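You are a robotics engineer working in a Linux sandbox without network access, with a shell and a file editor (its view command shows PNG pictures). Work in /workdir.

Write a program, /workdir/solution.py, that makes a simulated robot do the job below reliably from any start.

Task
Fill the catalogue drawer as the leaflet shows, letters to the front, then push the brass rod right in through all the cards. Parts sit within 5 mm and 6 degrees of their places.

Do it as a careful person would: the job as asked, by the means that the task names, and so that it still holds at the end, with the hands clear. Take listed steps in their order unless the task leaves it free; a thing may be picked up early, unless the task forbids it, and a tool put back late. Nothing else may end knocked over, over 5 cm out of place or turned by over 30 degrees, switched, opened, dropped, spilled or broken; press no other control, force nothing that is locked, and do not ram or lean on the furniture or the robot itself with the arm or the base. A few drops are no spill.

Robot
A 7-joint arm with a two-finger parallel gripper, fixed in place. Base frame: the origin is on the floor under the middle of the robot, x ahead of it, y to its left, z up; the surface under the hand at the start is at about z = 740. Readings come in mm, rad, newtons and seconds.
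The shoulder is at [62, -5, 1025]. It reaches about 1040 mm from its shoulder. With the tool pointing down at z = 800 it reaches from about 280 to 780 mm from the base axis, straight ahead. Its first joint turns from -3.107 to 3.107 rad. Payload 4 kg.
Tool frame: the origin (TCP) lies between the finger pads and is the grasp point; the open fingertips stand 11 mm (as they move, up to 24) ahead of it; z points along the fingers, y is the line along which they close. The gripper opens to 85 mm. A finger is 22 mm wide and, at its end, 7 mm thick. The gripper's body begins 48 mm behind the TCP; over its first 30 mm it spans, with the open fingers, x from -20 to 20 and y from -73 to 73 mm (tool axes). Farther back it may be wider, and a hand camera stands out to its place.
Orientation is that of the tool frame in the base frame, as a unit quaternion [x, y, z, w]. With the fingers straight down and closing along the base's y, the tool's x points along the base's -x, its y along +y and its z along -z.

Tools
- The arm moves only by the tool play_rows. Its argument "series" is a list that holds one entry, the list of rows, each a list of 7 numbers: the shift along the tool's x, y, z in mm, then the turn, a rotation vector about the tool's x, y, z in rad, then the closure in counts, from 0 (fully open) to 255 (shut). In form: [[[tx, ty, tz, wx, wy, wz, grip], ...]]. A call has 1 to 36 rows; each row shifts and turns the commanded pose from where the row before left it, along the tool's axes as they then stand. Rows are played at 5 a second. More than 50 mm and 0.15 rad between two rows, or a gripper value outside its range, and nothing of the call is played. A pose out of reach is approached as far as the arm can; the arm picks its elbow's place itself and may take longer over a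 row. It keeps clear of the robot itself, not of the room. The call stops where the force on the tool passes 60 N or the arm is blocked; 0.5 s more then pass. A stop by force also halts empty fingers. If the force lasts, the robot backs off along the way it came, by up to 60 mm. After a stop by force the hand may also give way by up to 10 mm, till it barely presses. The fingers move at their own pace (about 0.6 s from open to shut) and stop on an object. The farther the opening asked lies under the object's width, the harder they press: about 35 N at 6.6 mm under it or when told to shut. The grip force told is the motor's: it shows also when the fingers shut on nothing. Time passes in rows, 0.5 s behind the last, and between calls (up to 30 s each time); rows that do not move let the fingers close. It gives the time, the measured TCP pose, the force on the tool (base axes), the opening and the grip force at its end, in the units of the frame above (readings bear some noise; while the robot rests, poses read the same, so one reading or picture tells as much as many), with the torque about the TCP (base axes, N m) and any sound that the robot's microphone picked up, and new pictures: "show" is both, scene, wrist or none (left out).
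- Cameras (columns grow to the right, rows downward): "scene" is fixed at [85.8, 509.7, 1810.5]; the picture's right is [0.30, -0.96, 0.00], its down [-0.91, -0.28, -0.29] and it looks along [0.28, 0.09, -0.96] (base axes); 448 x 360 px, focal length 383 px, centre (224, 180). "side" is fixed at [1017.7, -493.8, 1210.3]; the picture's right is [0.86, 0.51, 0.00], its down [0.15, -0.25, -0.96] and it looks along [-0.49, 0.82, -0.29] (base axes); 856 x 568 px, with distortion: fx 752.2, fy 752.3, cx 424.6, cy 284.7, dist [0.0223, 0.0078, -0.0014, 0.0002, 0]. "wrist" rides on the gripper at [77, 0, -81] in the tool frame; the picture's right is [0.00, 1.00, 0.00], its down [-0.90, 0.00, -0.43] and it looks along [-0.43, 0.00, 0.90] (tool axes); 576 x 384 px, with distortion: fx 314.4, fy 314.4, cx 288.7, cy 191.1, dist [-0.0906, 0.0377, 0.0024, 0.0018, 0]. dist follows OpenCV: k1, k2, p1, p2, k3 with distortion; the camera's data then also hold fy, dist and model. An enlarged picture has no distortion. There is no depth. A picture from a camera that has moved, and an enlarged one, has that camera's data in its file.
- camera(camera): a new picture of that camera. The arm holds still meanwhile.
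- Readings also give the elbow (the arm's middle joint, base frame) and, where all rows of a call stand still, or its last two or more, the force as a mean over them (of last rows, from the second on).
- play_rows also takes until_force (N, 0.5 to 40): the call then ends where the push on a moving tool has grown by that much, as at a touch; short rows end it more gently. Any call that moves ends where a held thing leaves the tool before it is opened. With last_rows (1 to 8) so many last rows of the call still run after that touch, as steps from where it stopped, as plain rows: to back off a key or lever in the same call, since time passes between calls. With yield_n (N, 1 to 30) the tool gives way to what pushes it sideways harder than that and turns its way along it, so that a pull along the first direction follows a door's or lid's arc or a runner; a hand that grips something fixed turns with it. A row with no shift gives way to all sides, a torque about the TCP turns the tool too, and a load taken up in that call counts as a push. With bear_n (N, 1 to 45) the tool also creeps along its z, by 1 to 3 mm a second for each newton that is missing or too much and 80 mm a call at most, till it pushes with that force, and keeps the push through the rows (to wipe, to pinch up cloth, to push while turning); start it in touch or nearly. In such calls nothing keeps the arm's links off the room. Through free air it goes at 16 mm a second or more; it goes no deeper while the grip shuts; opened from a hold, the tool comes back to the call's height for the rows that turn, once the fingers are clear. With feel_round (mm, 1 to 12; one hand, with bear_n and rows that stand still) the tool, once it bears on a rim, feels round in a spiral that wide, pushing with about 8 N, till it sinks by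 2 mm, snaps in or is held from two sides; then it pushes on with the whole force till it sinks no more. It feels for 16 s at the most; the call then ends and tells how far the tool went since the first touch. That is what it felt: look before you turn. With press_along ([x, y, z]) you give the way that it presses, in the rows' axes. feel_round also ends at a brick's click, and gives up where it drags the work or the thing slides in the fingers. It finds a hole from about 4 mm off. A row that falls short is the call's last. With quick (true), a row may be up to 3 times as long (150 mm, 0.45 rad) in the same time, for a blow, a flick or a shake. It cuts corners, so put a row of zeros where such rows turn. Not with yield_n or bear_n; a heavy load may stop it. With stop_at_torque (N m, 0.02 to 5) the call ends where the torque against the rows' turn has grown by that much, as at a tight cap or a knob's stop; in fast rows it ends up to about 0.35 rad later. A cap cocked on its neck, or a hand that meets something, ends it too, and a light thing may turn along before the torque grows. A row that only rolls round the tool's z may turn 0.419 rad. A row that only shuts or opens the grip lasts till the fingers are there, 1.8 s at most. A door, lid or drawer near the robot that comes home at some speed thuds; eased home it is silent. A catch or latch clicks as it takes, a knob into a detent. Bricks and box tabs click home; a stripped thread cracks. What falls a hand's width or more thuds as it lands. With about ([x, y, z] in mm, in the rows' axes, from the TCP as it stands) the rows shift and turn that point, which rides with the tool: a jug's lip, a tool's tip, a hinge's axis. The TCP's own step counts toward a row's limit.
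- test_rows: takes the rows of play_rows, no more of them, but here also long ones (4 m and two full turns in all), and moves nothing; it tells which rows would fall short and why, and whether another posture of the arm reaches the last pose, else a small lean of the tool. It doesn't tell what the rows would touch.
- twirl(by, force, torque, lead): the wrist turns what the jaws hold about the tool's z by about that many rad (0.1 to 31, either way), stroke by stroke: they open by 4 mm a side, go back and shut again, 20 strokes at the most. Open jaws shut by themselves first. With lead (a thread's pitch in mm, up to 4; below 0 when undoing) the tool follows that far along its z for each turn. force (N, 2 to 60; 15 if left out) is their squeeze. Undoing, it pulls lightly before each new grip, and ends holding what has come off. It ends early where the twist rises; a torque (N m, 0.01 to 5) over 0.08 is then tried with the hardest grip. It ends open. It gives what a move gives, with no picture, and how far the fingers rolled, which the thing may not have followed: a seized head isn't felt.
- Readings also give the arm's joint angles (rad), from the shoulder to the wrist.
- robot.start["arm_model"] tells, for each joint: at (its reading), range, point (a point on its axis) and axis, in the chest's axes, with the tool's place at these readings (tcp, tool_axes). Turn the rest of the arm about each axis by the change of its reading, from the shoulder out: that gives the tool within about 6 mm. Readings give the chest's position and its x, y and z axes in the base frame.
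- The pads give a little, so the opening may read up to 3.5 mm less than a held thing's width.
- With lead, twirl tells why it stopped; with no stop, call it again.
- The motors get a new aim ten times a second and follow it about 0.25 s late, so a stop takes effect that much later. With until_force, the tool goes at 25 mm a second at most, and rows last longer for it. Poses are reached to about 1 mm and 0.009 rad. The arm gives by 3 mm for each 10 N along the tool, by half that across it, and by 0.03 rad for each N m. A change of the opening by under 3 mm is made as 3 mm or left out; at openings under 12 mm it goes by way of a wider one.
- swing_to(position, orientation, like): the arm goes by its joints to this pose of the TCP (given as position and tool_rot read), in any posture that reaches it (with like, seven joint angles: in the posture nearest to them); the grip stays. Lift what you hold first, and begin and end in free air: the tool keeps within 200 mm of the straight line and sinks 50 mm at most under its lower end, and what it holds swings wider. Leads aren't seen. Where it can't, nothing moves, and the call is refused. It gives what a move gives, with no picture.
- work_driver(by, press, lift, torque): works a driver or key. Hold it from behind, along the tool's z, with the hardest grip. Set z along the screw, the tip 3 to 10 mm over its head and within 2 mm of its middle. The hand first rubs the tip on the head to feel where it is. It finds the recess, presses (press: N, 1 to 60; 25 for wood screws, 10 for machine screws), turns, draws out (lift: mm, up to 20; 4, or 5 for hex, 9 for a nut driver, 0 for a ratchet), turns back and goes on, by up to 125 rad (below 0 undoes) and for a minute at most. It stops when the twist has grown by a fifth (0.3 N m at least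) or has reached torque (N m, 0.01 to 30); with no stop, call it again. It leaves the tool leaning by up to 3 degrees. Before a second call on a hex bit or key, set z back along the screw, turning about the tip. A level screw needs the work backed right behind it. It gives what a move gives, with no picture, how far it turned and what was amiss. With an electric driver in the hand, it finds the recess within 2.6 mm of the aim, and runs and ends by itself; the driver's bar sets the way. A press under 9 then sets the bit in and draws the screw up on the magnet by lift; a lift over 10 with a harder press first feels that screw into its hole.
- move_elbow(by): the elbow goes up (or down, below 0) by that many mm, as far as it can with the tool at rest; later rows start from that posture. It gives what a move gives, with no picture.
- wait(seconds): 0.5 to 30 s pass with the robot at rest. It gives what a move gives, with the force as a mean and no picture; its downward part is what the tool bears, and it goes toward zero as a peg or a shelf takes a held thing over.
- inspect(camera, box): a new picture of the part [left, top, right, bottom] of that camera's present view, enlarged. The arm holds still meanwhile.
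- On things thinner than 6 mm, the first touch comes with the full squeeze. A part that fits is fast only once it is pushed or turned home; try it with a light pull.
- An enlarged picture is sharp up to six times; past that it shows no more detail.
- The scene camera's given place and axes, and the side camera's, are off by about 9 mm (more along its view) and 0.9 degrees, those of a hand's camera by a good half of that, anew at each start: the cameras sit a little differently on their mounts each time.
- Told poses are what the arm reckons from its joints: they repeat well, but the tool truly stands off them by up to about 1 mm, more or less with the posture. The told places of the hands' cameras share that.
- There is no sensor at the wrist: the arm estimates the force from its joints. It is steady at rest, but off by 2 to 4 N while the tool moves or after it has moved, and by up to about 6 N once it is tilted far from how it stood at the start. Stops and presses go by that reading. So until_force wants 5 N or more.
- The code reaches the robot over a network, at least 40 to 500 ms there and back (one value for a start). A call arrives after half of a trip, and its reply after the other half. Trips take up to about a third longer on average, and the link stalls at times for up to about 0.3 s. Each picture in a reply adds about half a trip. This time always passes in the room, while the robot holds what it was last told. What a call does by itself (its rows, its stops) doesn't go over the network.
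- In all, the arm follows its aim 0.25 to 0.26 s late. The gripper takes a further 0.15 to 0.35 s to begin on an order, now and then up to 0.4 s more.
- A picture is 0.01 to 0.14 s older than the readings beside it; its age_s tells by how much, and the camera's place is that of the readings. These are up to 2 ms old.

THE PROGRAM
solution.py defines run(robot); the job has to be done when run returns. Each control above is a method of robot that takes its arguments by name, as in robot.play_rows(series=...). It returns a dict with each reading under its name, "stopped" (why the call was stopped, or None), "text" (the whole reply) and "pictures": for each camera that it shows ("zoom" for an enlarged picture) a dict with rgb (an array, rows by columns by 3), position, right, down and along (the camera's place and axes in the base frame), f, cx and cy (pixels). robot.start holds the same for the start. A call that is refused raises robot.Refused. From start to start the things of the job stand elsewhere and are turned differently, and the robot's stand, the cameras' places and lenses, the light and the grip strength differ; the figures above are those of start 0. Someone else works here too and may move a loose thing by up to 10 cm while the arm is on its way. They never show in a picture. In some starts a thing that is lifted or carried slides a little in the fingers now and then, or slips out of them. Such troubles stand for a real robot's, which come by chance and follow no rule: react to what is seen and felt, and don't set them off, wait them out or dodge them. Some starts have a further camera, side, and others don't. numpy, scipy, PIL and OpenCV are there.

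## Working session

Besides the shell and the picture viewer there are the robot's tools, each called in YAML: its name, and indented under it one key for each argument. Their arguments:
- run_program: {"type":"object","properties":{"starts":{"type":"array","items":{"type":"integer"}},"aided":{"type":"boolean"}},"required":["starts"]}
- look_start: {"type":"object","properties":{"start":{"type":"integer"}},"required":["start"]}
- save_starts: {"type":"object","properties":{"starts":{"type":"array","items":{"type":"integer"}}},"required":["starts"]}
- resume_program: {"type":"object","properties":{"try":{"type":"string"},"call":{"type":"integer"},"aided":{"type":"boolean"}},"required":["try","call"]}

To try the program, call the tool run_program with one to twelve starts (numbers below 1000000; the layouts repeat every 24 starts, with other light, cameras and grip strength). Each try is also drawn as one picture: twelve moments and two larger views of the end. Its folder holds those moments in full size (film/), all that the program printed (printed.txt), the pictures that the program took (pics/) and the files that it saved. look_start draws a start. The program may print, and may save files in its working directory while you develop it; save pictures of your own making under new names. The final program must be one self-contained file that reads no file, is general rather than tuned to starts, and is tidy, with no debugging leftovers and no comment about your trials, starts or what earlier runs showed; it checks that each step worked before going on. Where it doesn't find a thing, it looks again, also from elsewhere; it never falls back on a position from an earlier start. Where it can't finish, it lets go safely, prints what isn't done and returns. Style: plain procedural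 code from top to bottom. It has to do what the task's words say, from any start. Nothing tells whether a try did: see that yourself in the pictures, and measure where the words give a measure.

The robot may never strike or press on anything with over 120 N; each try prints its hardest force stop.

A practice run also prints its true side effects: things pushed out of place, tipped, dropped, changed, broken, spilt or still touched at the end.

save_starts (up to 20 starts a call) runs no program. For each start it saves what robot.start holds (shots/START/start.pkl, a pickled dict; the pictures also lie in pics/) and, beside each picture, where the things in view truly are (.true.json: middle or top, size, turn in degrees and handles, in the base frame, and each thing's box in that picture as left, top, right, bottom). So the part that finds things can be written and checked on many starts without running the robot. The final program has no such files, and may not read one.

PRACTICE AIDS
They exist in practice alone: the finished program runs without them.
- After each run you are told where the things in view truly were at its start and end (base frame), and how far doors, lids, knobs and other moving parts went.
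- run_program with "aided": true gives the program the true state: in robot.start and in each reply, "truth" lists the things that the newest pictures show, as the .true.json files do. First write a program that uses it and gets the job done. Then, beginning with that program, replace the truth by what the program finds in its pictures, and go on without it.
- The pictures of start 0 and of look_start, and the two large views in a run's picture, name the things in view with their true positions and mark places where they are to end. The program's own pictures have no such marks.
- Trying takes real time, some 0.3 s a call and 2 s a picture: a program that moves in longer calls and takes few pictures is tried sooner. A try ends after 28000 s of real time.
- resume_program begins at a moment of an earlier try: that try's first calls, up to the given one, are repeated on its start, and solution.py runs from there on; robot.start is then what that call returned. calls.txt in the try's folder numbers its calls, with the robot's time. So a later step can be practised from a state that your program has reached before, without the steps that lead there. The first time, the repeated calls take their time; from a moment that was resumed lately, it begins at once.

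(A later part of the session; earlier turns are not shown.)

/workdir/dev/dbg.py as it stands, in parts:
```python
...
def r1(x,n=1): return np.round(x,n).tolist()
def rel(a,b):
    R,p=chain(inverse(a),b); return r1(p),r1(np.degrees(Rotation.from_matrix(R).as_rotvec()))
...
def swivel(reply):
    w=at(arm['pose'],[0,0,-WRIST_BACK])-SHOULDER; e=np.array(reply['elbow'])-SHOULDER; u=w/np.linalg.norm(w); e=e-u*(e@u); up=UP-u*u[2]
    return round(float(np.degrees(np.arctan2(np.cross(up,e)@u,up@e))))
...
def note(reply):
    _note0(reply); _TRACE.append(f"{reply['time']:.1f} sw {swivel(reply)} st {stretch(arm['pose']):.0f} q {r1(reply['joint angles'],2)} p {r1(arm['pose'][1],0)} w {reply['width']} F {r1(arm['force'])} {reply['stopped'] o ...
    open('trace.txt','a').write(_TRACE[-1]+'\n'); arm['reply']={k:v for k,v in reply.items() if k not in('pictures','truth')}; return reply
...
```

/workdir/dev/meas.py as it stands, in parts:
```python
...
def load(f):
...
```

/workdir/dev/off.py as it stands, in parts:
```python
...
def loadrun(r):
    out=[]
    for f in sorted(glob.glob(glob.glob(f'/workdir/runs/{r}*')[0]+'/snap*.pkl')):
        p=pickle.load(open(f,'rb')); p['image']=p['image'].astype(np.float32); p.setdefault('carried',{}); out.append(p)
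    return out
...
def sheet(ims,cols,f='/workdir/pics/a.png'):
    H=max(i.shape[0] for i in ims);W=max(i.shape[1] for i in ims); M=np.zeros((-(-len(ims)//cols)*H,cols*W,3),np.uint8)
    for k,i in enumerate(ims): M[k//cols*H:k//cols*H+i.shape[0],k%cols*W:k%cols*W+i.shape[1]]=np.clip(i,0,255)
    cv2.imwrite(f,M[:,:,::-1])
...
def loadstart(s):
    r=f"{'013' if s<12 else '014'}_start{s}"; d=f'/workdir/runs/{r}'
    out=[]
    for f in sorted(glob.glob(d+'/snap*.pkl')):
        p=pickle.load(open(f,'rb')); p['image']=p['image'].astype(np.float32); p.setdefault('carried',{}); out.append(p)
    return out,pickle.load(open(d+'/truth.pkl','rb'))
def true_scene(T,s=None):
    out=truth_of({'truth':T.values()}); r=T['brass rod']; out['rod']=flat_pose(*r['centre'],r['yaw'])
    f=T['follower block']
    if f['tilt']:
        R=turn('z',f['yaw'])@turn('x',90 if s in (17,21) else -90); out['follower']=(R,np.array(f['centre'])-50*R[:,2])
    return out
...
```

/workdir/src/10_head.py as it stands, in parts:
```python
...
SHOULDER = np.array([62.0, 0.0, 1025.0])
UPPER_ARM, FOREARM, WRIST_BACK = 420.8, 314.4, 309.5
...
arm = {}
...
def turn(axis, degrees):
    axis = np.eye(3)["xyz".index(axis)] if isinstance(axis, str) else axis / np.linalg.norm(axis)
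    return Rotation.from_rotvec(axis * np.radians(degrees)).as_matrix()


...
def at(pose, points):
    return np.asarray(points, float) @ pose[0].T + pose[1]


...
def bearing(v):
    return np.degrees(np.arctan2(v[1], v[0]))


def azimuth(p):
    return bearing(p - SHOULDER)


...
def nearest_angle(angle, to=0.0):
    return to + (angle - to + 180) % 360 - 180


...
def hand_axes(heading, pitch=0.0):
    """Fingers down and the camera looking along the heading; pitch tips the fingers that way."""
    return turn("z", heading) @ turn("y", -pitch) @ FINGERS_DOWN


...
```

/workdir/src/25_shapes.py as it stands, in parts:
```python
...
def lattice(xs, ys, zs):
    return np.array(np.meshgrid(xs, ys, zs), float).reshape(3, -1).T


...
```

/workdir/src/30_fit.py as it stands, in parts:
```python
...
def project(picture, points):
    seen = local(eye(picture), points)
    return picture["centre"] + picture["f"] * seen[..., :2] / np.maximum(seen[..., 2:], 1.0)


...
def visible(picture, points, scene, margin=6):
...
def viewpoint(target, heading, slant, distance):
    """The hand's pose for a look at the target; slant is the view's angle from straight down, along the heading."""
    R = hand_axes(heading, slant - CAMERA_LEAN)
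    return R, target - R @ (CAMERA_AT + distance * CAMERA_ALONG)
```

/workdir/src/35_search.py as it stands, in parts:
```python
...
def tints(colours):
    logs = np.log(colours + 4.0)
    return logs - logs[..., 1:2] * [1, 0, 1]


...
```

```bash
cd /workdir; cut -c1-125 runs/020_start26/trace.txt | head -22; echo; awk '$1>505' runs/020_start25/trace.txt | cut -c1-125 | awk 'NR>0' | tail -48 | head -22; head -40 runs/020_start26/log.txt | cut -c1-200 | head -24
```

```text
0.0 sw 18 st 602 q [0.27, 0.61, -0.46, 1.22, 0.26, 1.37, 2.44] p [524.0, 262.0, 1000.0] w 85.2 F [0.0, 0.0, 0.0]  
5.7 sw -9 st 336 q [0.27, -0.26, -0.35, 2.22, -0.44, 0.39, 0.46] p [356.0, 279.0, 1089.0] w 85.2 F [-0.9, 0.6, 1.5]  
8.6 sw -13 st 337 q [0.6, -0.27, -0.48, 2.22, -0.57, 0.43, 0.58] p [184.0, 387.0, 1088.0] w 85.2 F [-2.0, 0.1, 1.0]  
11.5 sw -17 st 336 q [0.94, -0.3, -0.57, 2.22, -0.73, 0.48, 0.75] p [-19.0, 397.0, 1089.0] w 85.2 F [-1.4, -1.3, 2.2]  
21.1 sw 17 st 661 q [1.18, 0.72, -0.36, 0.9, 0.42, 1.55, -1.55] p [257.0, 561.0, 1032.0] w 85.2 F [-0.1, -0.5, 0.8]  
26.5 sw 46 st 661 q [0.56, 0.86, -0.98, 0.88, 0.52, 1.57, 1.06] p [384.0, 500.0, 1033.0] w 85.2 F [-0.4, -0.5, -0.4]  
62.6 sw 17 st 690 q [0.75, 0.69, -0.33, 0.69, 0.5, 1.68, -1.21] p [516.0, 406.0, 1125.0] w 85.2 F [-0.4, 0.3, 2.1]  
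65.6 sw 21 st 690 q [1.23, 0.7, -0.43, 0.7, 0.58, 1.7, -1.24] p [262.0, 576.0, 1124.0] w 85.2 F [0.6, -0.2, 1.4]  
68.9 sw 25 st 692 q [1.7, 0.71, -0.52, 0.69, 0.64, 1.72, -1.25] p [-42.0, 602.0, 1125.0] w 85.2 F [0.3, -1.8, 0.1]  
76.0 sw 5 st 438 q [0.79, 0.28, -0.21, 1.88, 0.39, 0.99, -1.68] p [347.0, 270.0, 957.0] w 85.2 F [1.0, 0.4, 1.0]  
80.8 sw 0 st 276 q [0.61, -0.06, -0.12, 2.42, 0.43, -0.05, -0.42] p [369.0, 289.0, 1013.0] w 85.2 F [0.1, 0.0, 0.4]  
85.9 sw 46 st 439 q [2.72, -0.68, 1.69, 1.92, 0.53, 1.03, 0.77] p [350.0, 267.0, 957.0] w 85.2 F [0.1, -1.6, 1.6]  
95.7 sw 60 st 488 q [3.06, -0.9, 1.65, 1.74, 0.84, 1.24, 0.01] p [359.0, 349.0, 941.0] w 35.3 F [-0.3, -0.2, 0.4]  
96.9 sw 60 st 488 q [3.06, -0.9, 1.65, 1.74, 0.84, 1.24, 0.01] p [359.0, 349.0, 941.0] w 35.3 F [-0.4, -0.1, 0.9]  
98.2 sw 59 st 489 q [3.06, -0.9, 1.66, 1.73, 0.84, 1.23, 0.0] p [361.0, 351.0, 941.0] w 35.3 F [0.1, -1.1, 1.2]  
99.6 sw 59 st 487 q [3.06, -0.9, 1.66, 1.74, 0.84, 1.22, -0.01] p [361.0, 351.0, 941.0] w 35.3 F [-0.1, -0.5, 0.3]  
100.5 sw 59 st 488 q [3.06, -0.9, 1.66, 1.74, 0.84, 1.22, -0.01] p [363.0, 352.0, 940.0] w 35.3 F [0.7, -0.6, 0.6]  
101.6 sw 59 st 488 q [3.06, -0.89, 1.66, 1.74, 0.84, 1.22, -0.01] p [363.0, 352.0, 940.0] w 35.3 F [0.6, -0.6, 0.9]  
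103.2 sw 59 st 512 q [3.05, -0.84, 1.6, 1.65, 0.77, 1.33, 0.03] p [363.0, 351.0, 990.0] w 35.3 F [0.9, -2.4, 0.6]  
105.1 sw 61 st 508 q [3.06, -0.86, 1.57, 1.66, 0.82, 1.31, -0.04] p [362.0, 362.0, 988.0] w 84.9 F [0.8, -1.0, 1.4]  
106.3 sw 61 st 507 q [3.06, -0.86, 1.57, 1.66, 0.82, 1.3, -0.05] p [363.0, 364.0, 988.0] w 84.9 F [-0.2, -0.2, -0.2]  
108.5 sw 61 st 507 q [3.06, -0.86, 1.57, 1.66, 0.82, 1.3, -0.05] p [362.0, 365.0, 987.0] w 35.3 F [0.0, -0.1, -0.2]  

631.5 sw -96 st 336 q [1.83, 1.01, 2.52, 2.25, 1.8, -1.74, -1.7] p [355.0, 281.0, 1088.0] w 85.3 F [-1.2, 1.8, 2.5]  
633.9 sw -115 st 337 q [1.89, 1.14, 2.66, 2.24, 1.83, -2.05, -1.63] p [264.0, 337.0, 1089.0] w 85.3 F [-1.2, 0.8, 2.1]  
635.1 sw -115 st 336 q [1.89, 1.14, 2.66, 2.24, 1.83, -2.05, -1.63] p [263.0, 338.0, 1089.0] w 85.3 F [-1.1, 0.7, 2.2]  
644.3 sw -122 st 492 q [1.59, 1.45, 2.35, 1.72, 1.74, -2.05, -3.06] p [380.0, 364.0, 982.0] w 85.3 F [0.3, 1.8, 0.6]  
645.5 sw -122 st 491 q [1.59, 1.45, 2.35, 1.72, 1.74, -2.05, -3.05] p [379.0, 363.0, 981.0] w 85.3 F [-0.1, 1.5, 1.6]  
649.6 sw -95 st 281 q [1.74, 1.25, 2.14, 2.43, 1.38, -1.68, -1.6] p [379.0, 338.0, 965.0] w 85.3 F [-1.9, 0.5, 1.2]  
654.2 sw -67 st 537 q [1.38, 0.97, 1.56, 1.54, 1.96, -1.74, -0.96] p [410.0, 367.0, 957.0] w 85.3 F [-1.3, 0.1, 1.0]  
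662.4 sw -87 st 525 q [1.78, 1.24, 1.79, 1.6, 1.81, -1.64, -2.48] p [335.0, 466.0, 906.0] w 26.0 F [0.3, -0.9, -1.0]  
665.1 sw -87 st 497 q [1.79, 1.38, 1.68, 1.7, 1.67, -1.53, -2.43] p [332.0, 465.0, 815.0] w 26.0 F [-0.8, 0.8, 1.1]  
668.5 sw -119 st 549 q [1.7, 1.45, 2.25, 1.49, 1.66, -2.05, -3.06] p [328.0, 458.0, 960.0] w 85.3 F [-0.9, 1.6, 0.7]  
669.8 sw -119 st 548 q [1.7, 1.45, 2.25, 1.5, 1.67, -2.05, -3.05] p [328.0, 457.0, 960.0] w 85.3 F [-1.2, 1.8, 0.4]  
673.8 sw -112 st 275 q [1.88, 1.36, 2.39, 2.45, 1.48, -1.96, -1.63] p [282.0, 386.0, 988.0] w 85.3 F [-2.5, 2.3, 1.3]  
678.5 sw -64 st 569 q [1.6, 0.9, 1.52, 1.41, 2.0, -1.76, -1.08] p [318.0, 458.0, 996.0] w 85.3 F [-1.2, 0.9, -0.3]  
693.9 sw -6 st 337 q [0.91, -0.25, -0.26, 2.22, 2.8, -0.38, -2.79] p [183.0, 388.0, 1089.0] w 85.3 F [-1.6, 0.8, 1.9]  
697.0 sw -12 st 336 q [0.12, -0.27, -0.47, 2.22, 2.58, -0.42, -2.58] p [355.0, 280.0, 1089.0] w 85.3 F [-2.0, 2.3, 0.9]  
700.0 sw -12 st 335 q [-0.38, -0.27, -0.45, 2.22, 2.58, -0.42, -2.57] p [454.0, 103.0, 1089.0] w 85.3 F [-2.2, 0.7, 0.2]  
707.3 sw -22 st 378 q [-1.21, -0.25, -1.25, 2.06, 2.68, -0.59, -3.04] p [473.0, 108.0, 1051.0] w 85.3 F [-0.8, 1.7, 0.2]  
708.5 sw -22 st 378 q [-1.2, -0.25, -1.25, 2.07, 2.68, -0.59, -3.04] p [473.0, 108.0, 1051.0] w 85.3 F [-0.7, 1.6, 0.3]  
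711.6 sw -6 st 304 q [-2.08, -0.06, -2.22, 2.31, 1.91, -0.1, -1.96] p [492.0, 110.0, 999.0] w 85.3 F [-2.8, 1.9, 0.7]  
714.7 sw -19 st 276 q [-1.92, -0.26, -1.88, 2.39, 1.1, -0.42, -1.07] p [500.0, 110.0, 979.0] w 85.3 F [-0.8, 2.1, 1.8]  
719.6 sw -32 st 507 q [-2.53, -0.59, -2.2, 1.61, 2.37, -1.3, -1.15] p [522.0, 114.0, 957.0] w 85.3 F [-0.2, 1.4, 0.0]  
733.2 sw -115 st 422 q [-1.44, -1.4, -0.86, 1.92, 1.84, -2.03, -2.15] p [297.0, 339.0, 956.0] w 85.3 F [-1.6, 1.3, -0.2]  
[5] calibrated [2.1, -2.8, -6.5] [-7.0, -6.2, 8.4] 6
[5]  stock red [(0.76, [403.0, 322.0, 752.0], -45.0), (0.43, [404.0, 322.0, 752.0], 135.0)]
[5]  stock yellow [(0.85, [19.0, 588.0, 752.0], -55.0), (0.42, [19.0, 589.0, 752.0], 125.0)]
[5]  stock green [(0.77, [456.0, 374.0, 752.0], -45.0), (0.41, [81.0, 631.0, 752.0], -56.0)]
[5]  stock blue [(0.76, [143.0, 673.0, 752.0], -56.0), (0.43, [81.0, 631.0, 752.0], -56.0)]
[5]  stock pink [(0.53, [81.0, 631.0, 752.0], -56.0), (0.26, [82.0, 631.0, 752.0], 124.0)]
[5]  stock grey [(0.87, [81.0, 631.0, 752.0], -56.0), (0.47, [82.0, 631.0, 752.0], 124.0)]
[5]  stock follower [(0.86, [67.0, 801.0, 752.0], 169.0), (0.86, [67.0, 801.0, 752.0], -11.0)]
[5]   wide pink False [(0.19, [422.0, 307.0, 740.0]), (0.08, [30.0, 575.0, 740.0]), (-0.14, [624.0, 585.0, 752.0])]
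[5]   wide pink True [(0.07, [13.0, 598.0, 802.0]), (0.06, [491.0, 380.0, 802.0]), (0.04, [24.0, 583.0, 815.0])]
[8]   wide pink False [(0.75, [349.0, 269.0, 752.0]), (0.39, [349.0, 269.0, 752.0]), (-0.01, [364.0, 254.0, 752.0])]
[11]   near pink False [(0.7, [349.0, 268.0, 752.0], -45.0), (0.54, [349.0, 268.0, 752.0], 135.0), (0.12, [396.0, 220.0, 740.0], -47.0)]
[11] drawer margins -54.3 21.6 560.0
[11] drawer grip [67.5, -15.0, 44.3] [0.0, 0.0, -1.0] lift 10.0
[11]    move short None ([-123.8, 122.3, -36.6], [8.3, 7.3, -49.0]) [-0.3, -0.2, 0.4] [3.06, -0.9, 1.65, 1.74, 0.84, 1.24, 0.01]
[11]    move short None ([-123.8, 122.3, -36.5], [8.2, 7.4, -49.2]) [-0.4, -0.1, 0.9] [3.06, -0.9, 1.65, 1.74, 0.84, 1.24, 0.01]
[12]   there drawer [0.7, 0.7] (0.97, 47, 1) ([-0.0, -0.1, -0.0], [-0.0, 0.0, 0.1])
[12]    move short None ([-121.9, 122.2, -111.3], [8.1, 7.4, -48.6]) [0.1, -1.1, 1.2] [3.06, -0.9, 1.66, 1.73, 0.84, 1.23, 0.0]
[13]   there drawer [0.7, 0.7] (0.96, 48, 1) ([-0.6, -0.7, -0.0], [-0.0, 0.0, 0.5])
[13]    move short None ([-121.9, 121.7, -114.3], [7.8, 7.9, -47.5]) [-0.1, -0.5, 0.3] [3.06, -0.9, 1.66, 1.74, 0.84, 1.22, -0.01]
[13]    move short None ([-105.1, 69.3, -124.6], [5.3, 6.5, -36.0]) [0.7, -0.6, 0.6] [3.06, -0.9, 1.66, 1.74, 0.84, 1.22, -0.01]
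[13]   NOT taken drawer 35.3
[13]    move short None ([-94.4, 114.2, -122.2], [10.9, -19.4, -20.0]) [0.8, -1.0, 1.4] [3.06, -0.86, 1.57, 1.66, 0.82, 1.31, -0.04]
[13]    move short None ([-92.3, 113.8, -121.2], [10.4, -19.0, -19.7]) [-0.2, -0.2, -0.2] [3.06, -0.86, 1.57, 1.66, 0.82, 1.3, -0.05]
```

```bash
cd /workdir
cat > dev/e4.py <<'E'
def posture(pose):
    wrist = at(pose, [0, 0, -WRIST_BACK]) - SHOULDER
    far, side = np.linalg.norm(wrist), bearing(wrist)
    lift = np.arccos(np.clip((far ** 2 + UPPER_ARM ** 2 - FOREARM ** 2) / (2 * far * UPPER_ARM), -1, 1))
    drop = np.arccos(np.clip((far ** 2 + FOREARM ** 2 - UPPER_ARM ** 2) / (2 * far * FOREARM), -1, 1))
    slope = np.degrees(np.arccos(wrist[2] / far) + drop)
    a, b, c = Rotation.from_matrix((turn("z", side) @ turn("y", slope)).T @ pose[0]).as_euler("ZYZ", degrees=True)
    if abs(a) > 100:
        a, b, c = nearest_angle(a + 180), -b, c + 180
    elbow = np.degrees(lift + drop)
    return np.radians([side, slope - elbow, 0, elbow, -a, b, nearest_angle(180 - c)])
import time
def run(robot):
    note(robot.start); arm['grip']=0.
    P=lambda az,r,z: np.r_[(SHOULDER+r*turn('z',az)[:,0])[:2],z]
    b=azimuth(arm['pose'][1])
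    poses=[viewpoint(P(b-33,570,740),b-33+180,-20,490),viewpoint(P(b+25,570,740),b+25+180,-20,490),
      (hand_axes(b+30+90),P(b+30,720,940)),(hand_axes(b-30+270),P(b-30,400,940)),viewpoint(P(b-30,394,770),b-30+25,30,300),viewpoint(P(b-30,394,770),b-30-25,30,300),
      (hand_axes(b+180,-45),P(b,450,940)),(hand_axes(b+5),P(b,550,940)),(hand_axes(b-5),P(b,550,940)),(hand_axes(b+20+180,-30),P(b+20,800,940)),(hand_axes(b-40+180,20),P(b-40,520,940))]
    for p in poses:
        t=time.time(); t0=arm['reply']['time']; q=posture(p)
        try: r=robot.swing_to(position=[float(v) for v in p[1]],orientation=[float(v) for v in Rotation.from_matrix(p[0]).as_quat()],like=[float(v) for v in q])
        except robot.Refused as e: print('REF',r1(q,2),str(e)[:300]); continue
        arm['aim']=p; note(r)
        print(r1(q,2),r1(r['joint angles'],2),swivel(r),rel(p,arm['pose']),round(r['time']-t0,1),r['stopped'])
        r=robot.play_rows(series=[[[0,0,0,0,0,0,0]]]); note(r); print('    ',rel(p,arm['pose']))
    print(r['text'][:100])
E
./mk dev/dbg.py dev/e4.py
```

```text
(no output)
```

run_program:
  starts: [26]
  aided: true

```text
start 26: the program ran to its end; ended at 104 s after 21 calls; force stops 0; side effects: none; picture: runs/021_start26/film.png
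truly, at the start (base frame, mm): catalogue drawer middle [343.0, 583.0, 789.0], turned -50.0 degrees; red card pack middle [403.0, 320.0, 797.0], turned -45.0 degrees; yellow card pack middle [20.0, 587.0, 797.0], turned -56.0 degrees; green card pack middle [456.0, 373.0, 797.0], turned -45.0 degrees; blue card pack middle [144.0, 671.0, 797.0], turned -56.0 degrees; pink card pack middle [350.0, 267.0, 797.0], turned -45.0 degrees; grey card pack middle [82.0, 629.0, 797.0], turned -56.0 degrees; follower block middle [68.0, 800.0, 802.0], turned -11.0 degrees; brass rod middle [520.0, 259.0, 768.0], turned -45.0 degrees; card and rod board middle [431.0, 291.0, 756.0], turned -45.0 degrees
truly, at the end (base frame, mm): catalogue drawer middle [343.0, 583.0, 789.0], turned -50.0 degrees; red card pack middle [403.0, 320.0, 797.0], turned -45.0 degrees; yellow card pack middle [20.0, 587.0, 797.0], turned -56.0 degrees; green card pack middle [456.0, 373.0, 797.0], turned -45.0 degrees; blue card pack middle [144.0, 671.0, 797.0], turned -56.0 degrees; pink card pack middle [350.0, 267.0, 797.0], turned -45.0 degrees; grey card pack middle [82.0, 629.0, 797.0], turned -56.0 degrees; follower block middle [68.0, 800.0, 802.0], turned -11.0 degrees; brass rod middle [520.0, 259.0, 768.0], turned -45.0 degrees
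[-0.06, -0.24, 0.0, 2.23, 0.0, 0.36, -0.0] [-0.06, -0.24, 0.0, 2.23, -0.01, 0.36, 0.02] 1 ([-0.1, -0.1, -0.6], [-0.0, -0.1, -0.4]) 7.8 None
     ([-0.1, -0.1, -0.5], [-0.0, -0.2, -0.4])
[0.95, -0.24, 0.0, 2.23, 0.0, 0.36, -0.0] [0.94, -0.24, -0.0, 2.23, -0.02, 0.36, 0.02] 0 ([-0.0, -0.7, -0.0], [-0.1, -0.1, 0.0]) 3.4 None
     ([0.0, -0.4, 0.1], [-0.1, -0.1, 0.0])
REF [1.04, 1.27, 0.0, 0.0, -0.0, 1.87, -1.57] it found no way there; nothing moved
[-0.01, 0.33, 0.0, 1.82, -0.0, 0.99, 1.57] [0.0, 0.34, 0.02, 1.82, -0.01, 0.99, 1.58] 1 ([-0.2, -0.5, 0.2], [0.2, -0.0, 0.0]) 5.6 None
     ([0.0, -0.5, 0.1], [0.2, -0.0, 0.0])
[-0.13, 0.13, 0.0, 2.04, -0.05, 0.9, -2.55] [-0.12, 0.14, 0.02, 2.04, -0.06, 0.91, -2.54] 1 ([0.1, 0.1, -0.0], [-0.1, 0.1, 0.0]) 12.7 None
     ([-0.0, 0.2, -0.1], [-0.1, 0.1, 0.0])
[0.11, 0.13, 0.0, 2.04, 0.05, 0.9, 2.55] [0.06, 0.13, -0.06, 2.04, 0.06, 0.9, 2.54] 2 ([0.2, -0.2, 0.2], [-0.1, -0.1, -0.0]) 15.6 None
     ([0.2, -0.2, 0.2], [-0.1, -0.1, 0.1])
[0.52, 0.2, 0.0, 2.45, -0.0, -0.3, 0.0] [0.47, 0.2, -0.04, 2.44, -0.01, -0.29, 0.02] 1 ([0.5, -0.4, -0.5], [-0.1, -0.1, 0.1]) 8.3 None
     ([0.3, -0.4, -0.5], [-0.0, -0.2, 0.1])
[0.52, 0.65, 0.0, 1.28, -0.0, 1.21, -3.05] [0.52, 0.65, 0.03, 1.27, -0.02, 1.21, -3.04] 0 ([-0.1, -0.2, -0.1], [-0.0, -0.3, -0.2]) 9.7 None
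     ([-0.1, -0.2, 0.0], [-0.0, -0.3, -0.2])
[0.52, 0.65, 0.0, 1.28, 0.0, 1.21, 3.05] [0.51, 0.65, -0.01, 1.27, 0.01, 1.21, 3.05] 2 ([0.0, 0.4, 0.3], [0.1, -0.1, 0.0]) 18.4 None
     ([-0.1, 0.4, 0.2], [0.2, -0.2, 0.0])
[0.86, 0.93, 0.0, 0.85, 0.0, 0.83, -0.0] [0.86, 0.94, 0.02, 0.84, -0.02, 0.84, 0.02] 2 ([-0.1, 0.2, 0.5], [-0.0, -0.1, 0.1]) 9.7 None
     ([0.1, 0.2, 0.2], [0.1, -0.2, -0.0])
[-0.18, 0.86, 0.0, 0.93, -0.0, 1.7, 0.0] [-0.18, 0.86, 0.01, 0.92, -0.01, 1.7, 0.01] 2 ([-0.5, 0.5, -0.1], [0.1, 0.1, -0.0]) 3.5 None
     ([-0.3, -0.0, 0.0], [0.1, 0.1, -0.1])
time: 104.1
position: [573.0, -94.5, 940.1]
tool_rot: [0.981, -0.089, -0.172, -0.017]
wrist_force: [
```

```bash
cd /workdir; sed -n '/STATE rod/,$p' runs/020_start27/log.txt | grep -v short | cut -c1-230 | head -22; python - <<'E'
exec(open('dev/off.py').read())
P=loadrun('020_start27')
for i,p in enumerate(P[50:68]): print(i+51,p['by'],end='; ')
sheet([P[i]['image'] for i in (52,53,54,55,56,57,58,59,60)],3)
E
```

```text
[50] STATE rod time 400.8
[50] slide back 140
[51]   there drawer [0.51, 0.52] (0.75, 45, 1) ([0.3, 2.5, -0.0], [0.0, 0.0, -1.4])
[54]   wide rod False [(0.59, [598.0, 278.0, 768.0]), (0.57, [444.0, 190.0, 768.0]), (0.55, [46.0, 574.0, 756.0])]
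[57]   near rod False [(0.62, [598.0, 279.0, 768.0], -32.0), (0.44, [607.0, 291.0, 768.0], -32.0), (0.39, [505.0, 114.0, 768.0], 45.0)]
[58]   there rod [0.61, 0.61] (0.79, 77, 1.1) ([0.4, 0.4, -0.0], [-0.0, 0.0, -0.1])
[59]   there rod [0.6, 0.59] (0.87, 69, 2.1) ([0.0, -0.2, -0.0], [0.0, 0.0, 0.0])
[59]   took rod 4.4 ([-0.2, -0.6, 0.3], [-0.1, 0.0, 0.1])
[60]   there drawer [0.1, 0.8] (0.98, 99, 1) ([0.3, -5.5, 0.0], [-0.0, -0.0, 1.2])
[63]   shaft [[-0.0, 0.0, 0.0, 0.0, 0.0, 0.2, 0.2, 0.2, 0.2, 0.3, 0.3, 0.3], [39.6, 42.6, 45.5, 48.4, 51.3, 59.2, 62.1, 65.1, 68.0, 78.9, 81.9, 84.9], [2.0, 2.2, 2.0, 1.9, 1.7, 1.5, 1.3, 1.3, 1.1, 0.8, 0.7, 0.7]]
[63]   rod tip [0.5, 0.0] [0.4, 0.0]
[63]   rod entry 0 1.3
[63]   rod at 30 0.0
[63]   rod at 48 2.8
[63]   rod at 66 -0.1
[64]   there drawer [0.82, 0.82] (0.99, 103, 1) ([-0.2, 0.4, 0.0], [-0.0, -0.0, 0.1])
[64]   rod depth 0.54 [-1.2, 64.5] [(0.23, 19), (0.28, 28), (0.24, 36), (0.41, 45), (0.4, 52), (0.43, 60), (0.45, 68), (0.39, 74), (0.48, 85), (0.37, 94), (0.31, 100), (0.15, 108), (0.26, 116), (0.2, 124), (0.18, 132), (0.05, 140)
[64]   rod pushed 90.0 1.3
[64]   rod pushed 115.5 0.4
[64]   rod pushed 141.0 2.6
[64]   rod pushed 166.5 -0.7
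[64]   rod pushed 192.0 6.2
51 look_at; 52 look_at; 53 look_at; 54 look_at; 55 look_at; 56 look_at; 57 look_at; 58 pick_up; 59 pick_up; 60 start_rod; 61 rod_in_hand; 62 rod_in_hand; 63 rod_in_hand; 64 rod_depth; 65 rod_depth; 66 look_at; 67 look_at; 68 look_at; 
```

View /workdir/pics/a.png

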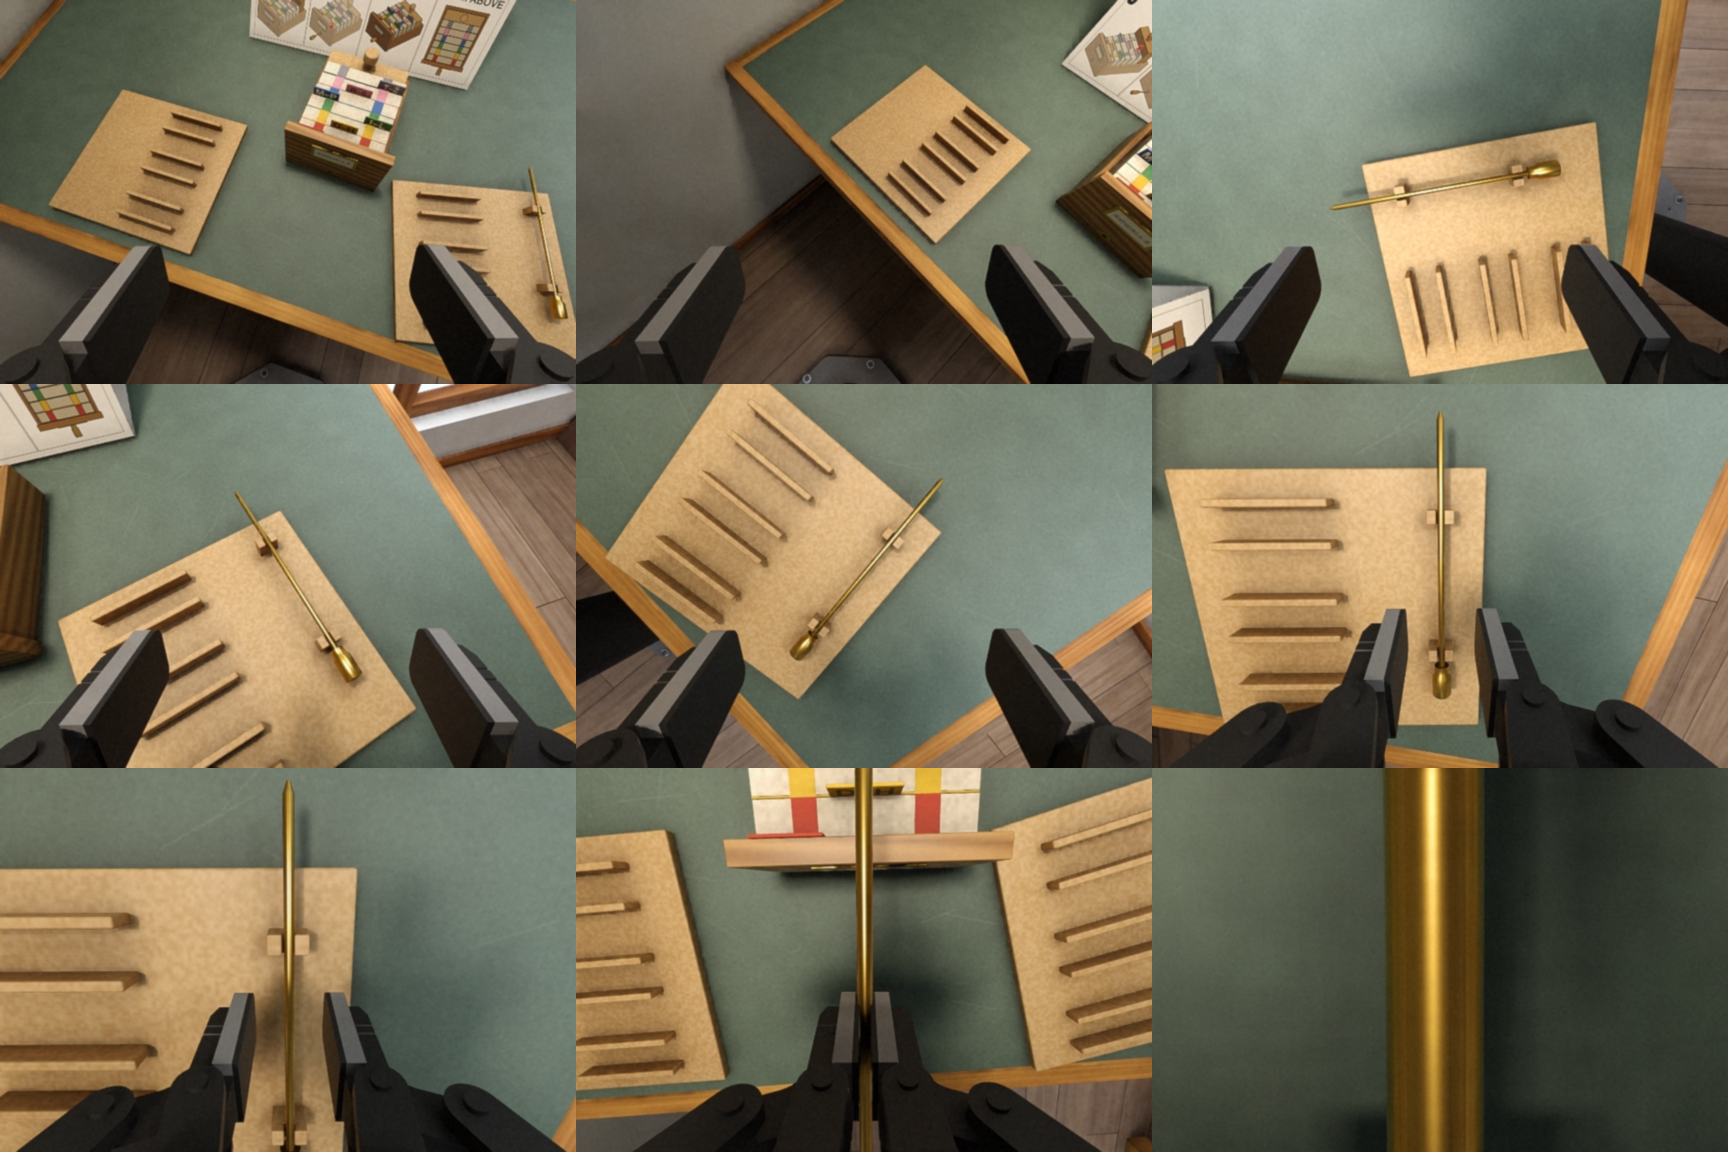

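```bash
cd /workdir; cat > dev/t13.py <<'E'
exec(open('dev/off.py').read())
def brassness(c):
    t=tints(c); rg,gb=t[...,0],-t[...,2]
    return np.minimum(gb-1.3*rg, 0.8*(gb+rg-0.4))
ims=[]
cal=pickle.load(open('cal.pkl','rb'))
for s in (0,3,6,9,11,14,17,22):
    P,T=loadstart(s); sc=true_scene(T,s)
    best=max(P,key=lambda p: visible(p,at(sc['rod'],lattice([0],np.arange(-108,108,5),[4])),{}).mean())
    u=project(best,sc['rod'][1]).astype(int); x0=np.clip(u[0]-100,0,376); y0=np.clip(u[1]-100,0,184)
    c=best['image'][y0:y0+200,x0:x0+200]
    b=brassness(c)
    ims+=[cv2.resize(c,None,fx=1.6,fy=1.6),cv2.resize(np.repeat(np.clip(b[...,None]*500,0,255),3,2),None,fx=1.6,fy=1.6)]
sheet(ims,4)
E
python dev/t13.py
```

```text
(no output)
```

View /workdir/pics/a.png

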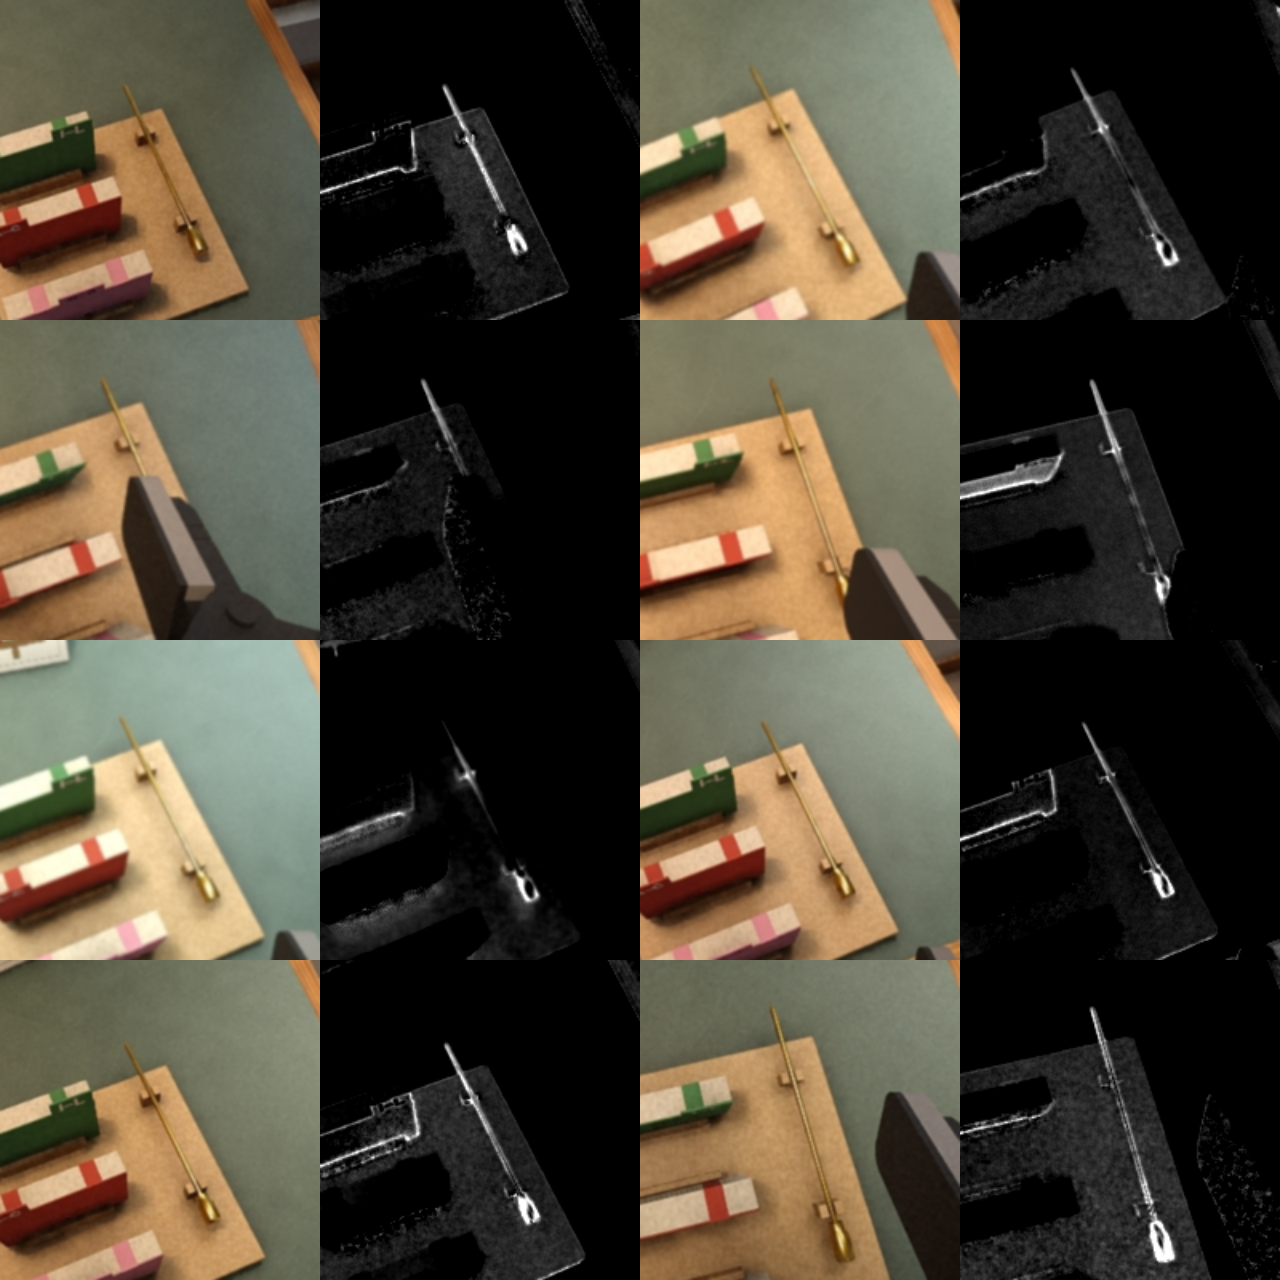

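```bash
cd /workdir; cat > dev/t14.py <<'E'
exec(open('dev/off.py').read())
def brassness(c):
    t=tints(c); rg,gb=t[...,0],-t[...,2]
    return np.minimum(gb-1.3*rg, 0.8*(gb+rg-0.4))
ims=[]
for r in ('020_start25','020_start27'):
  for p in [p for p in loadrun(r) if p['by']=='rod_depth'][:2]:
    c=p['image'][:,140:440]; b=brassness(c)
    ims+=[c,np.repeat(np.clip(b[...,None]*500,0,255),3,2)]
sheet(ims,4)
E
python dev/t14.py
```

```text
(no output)
```

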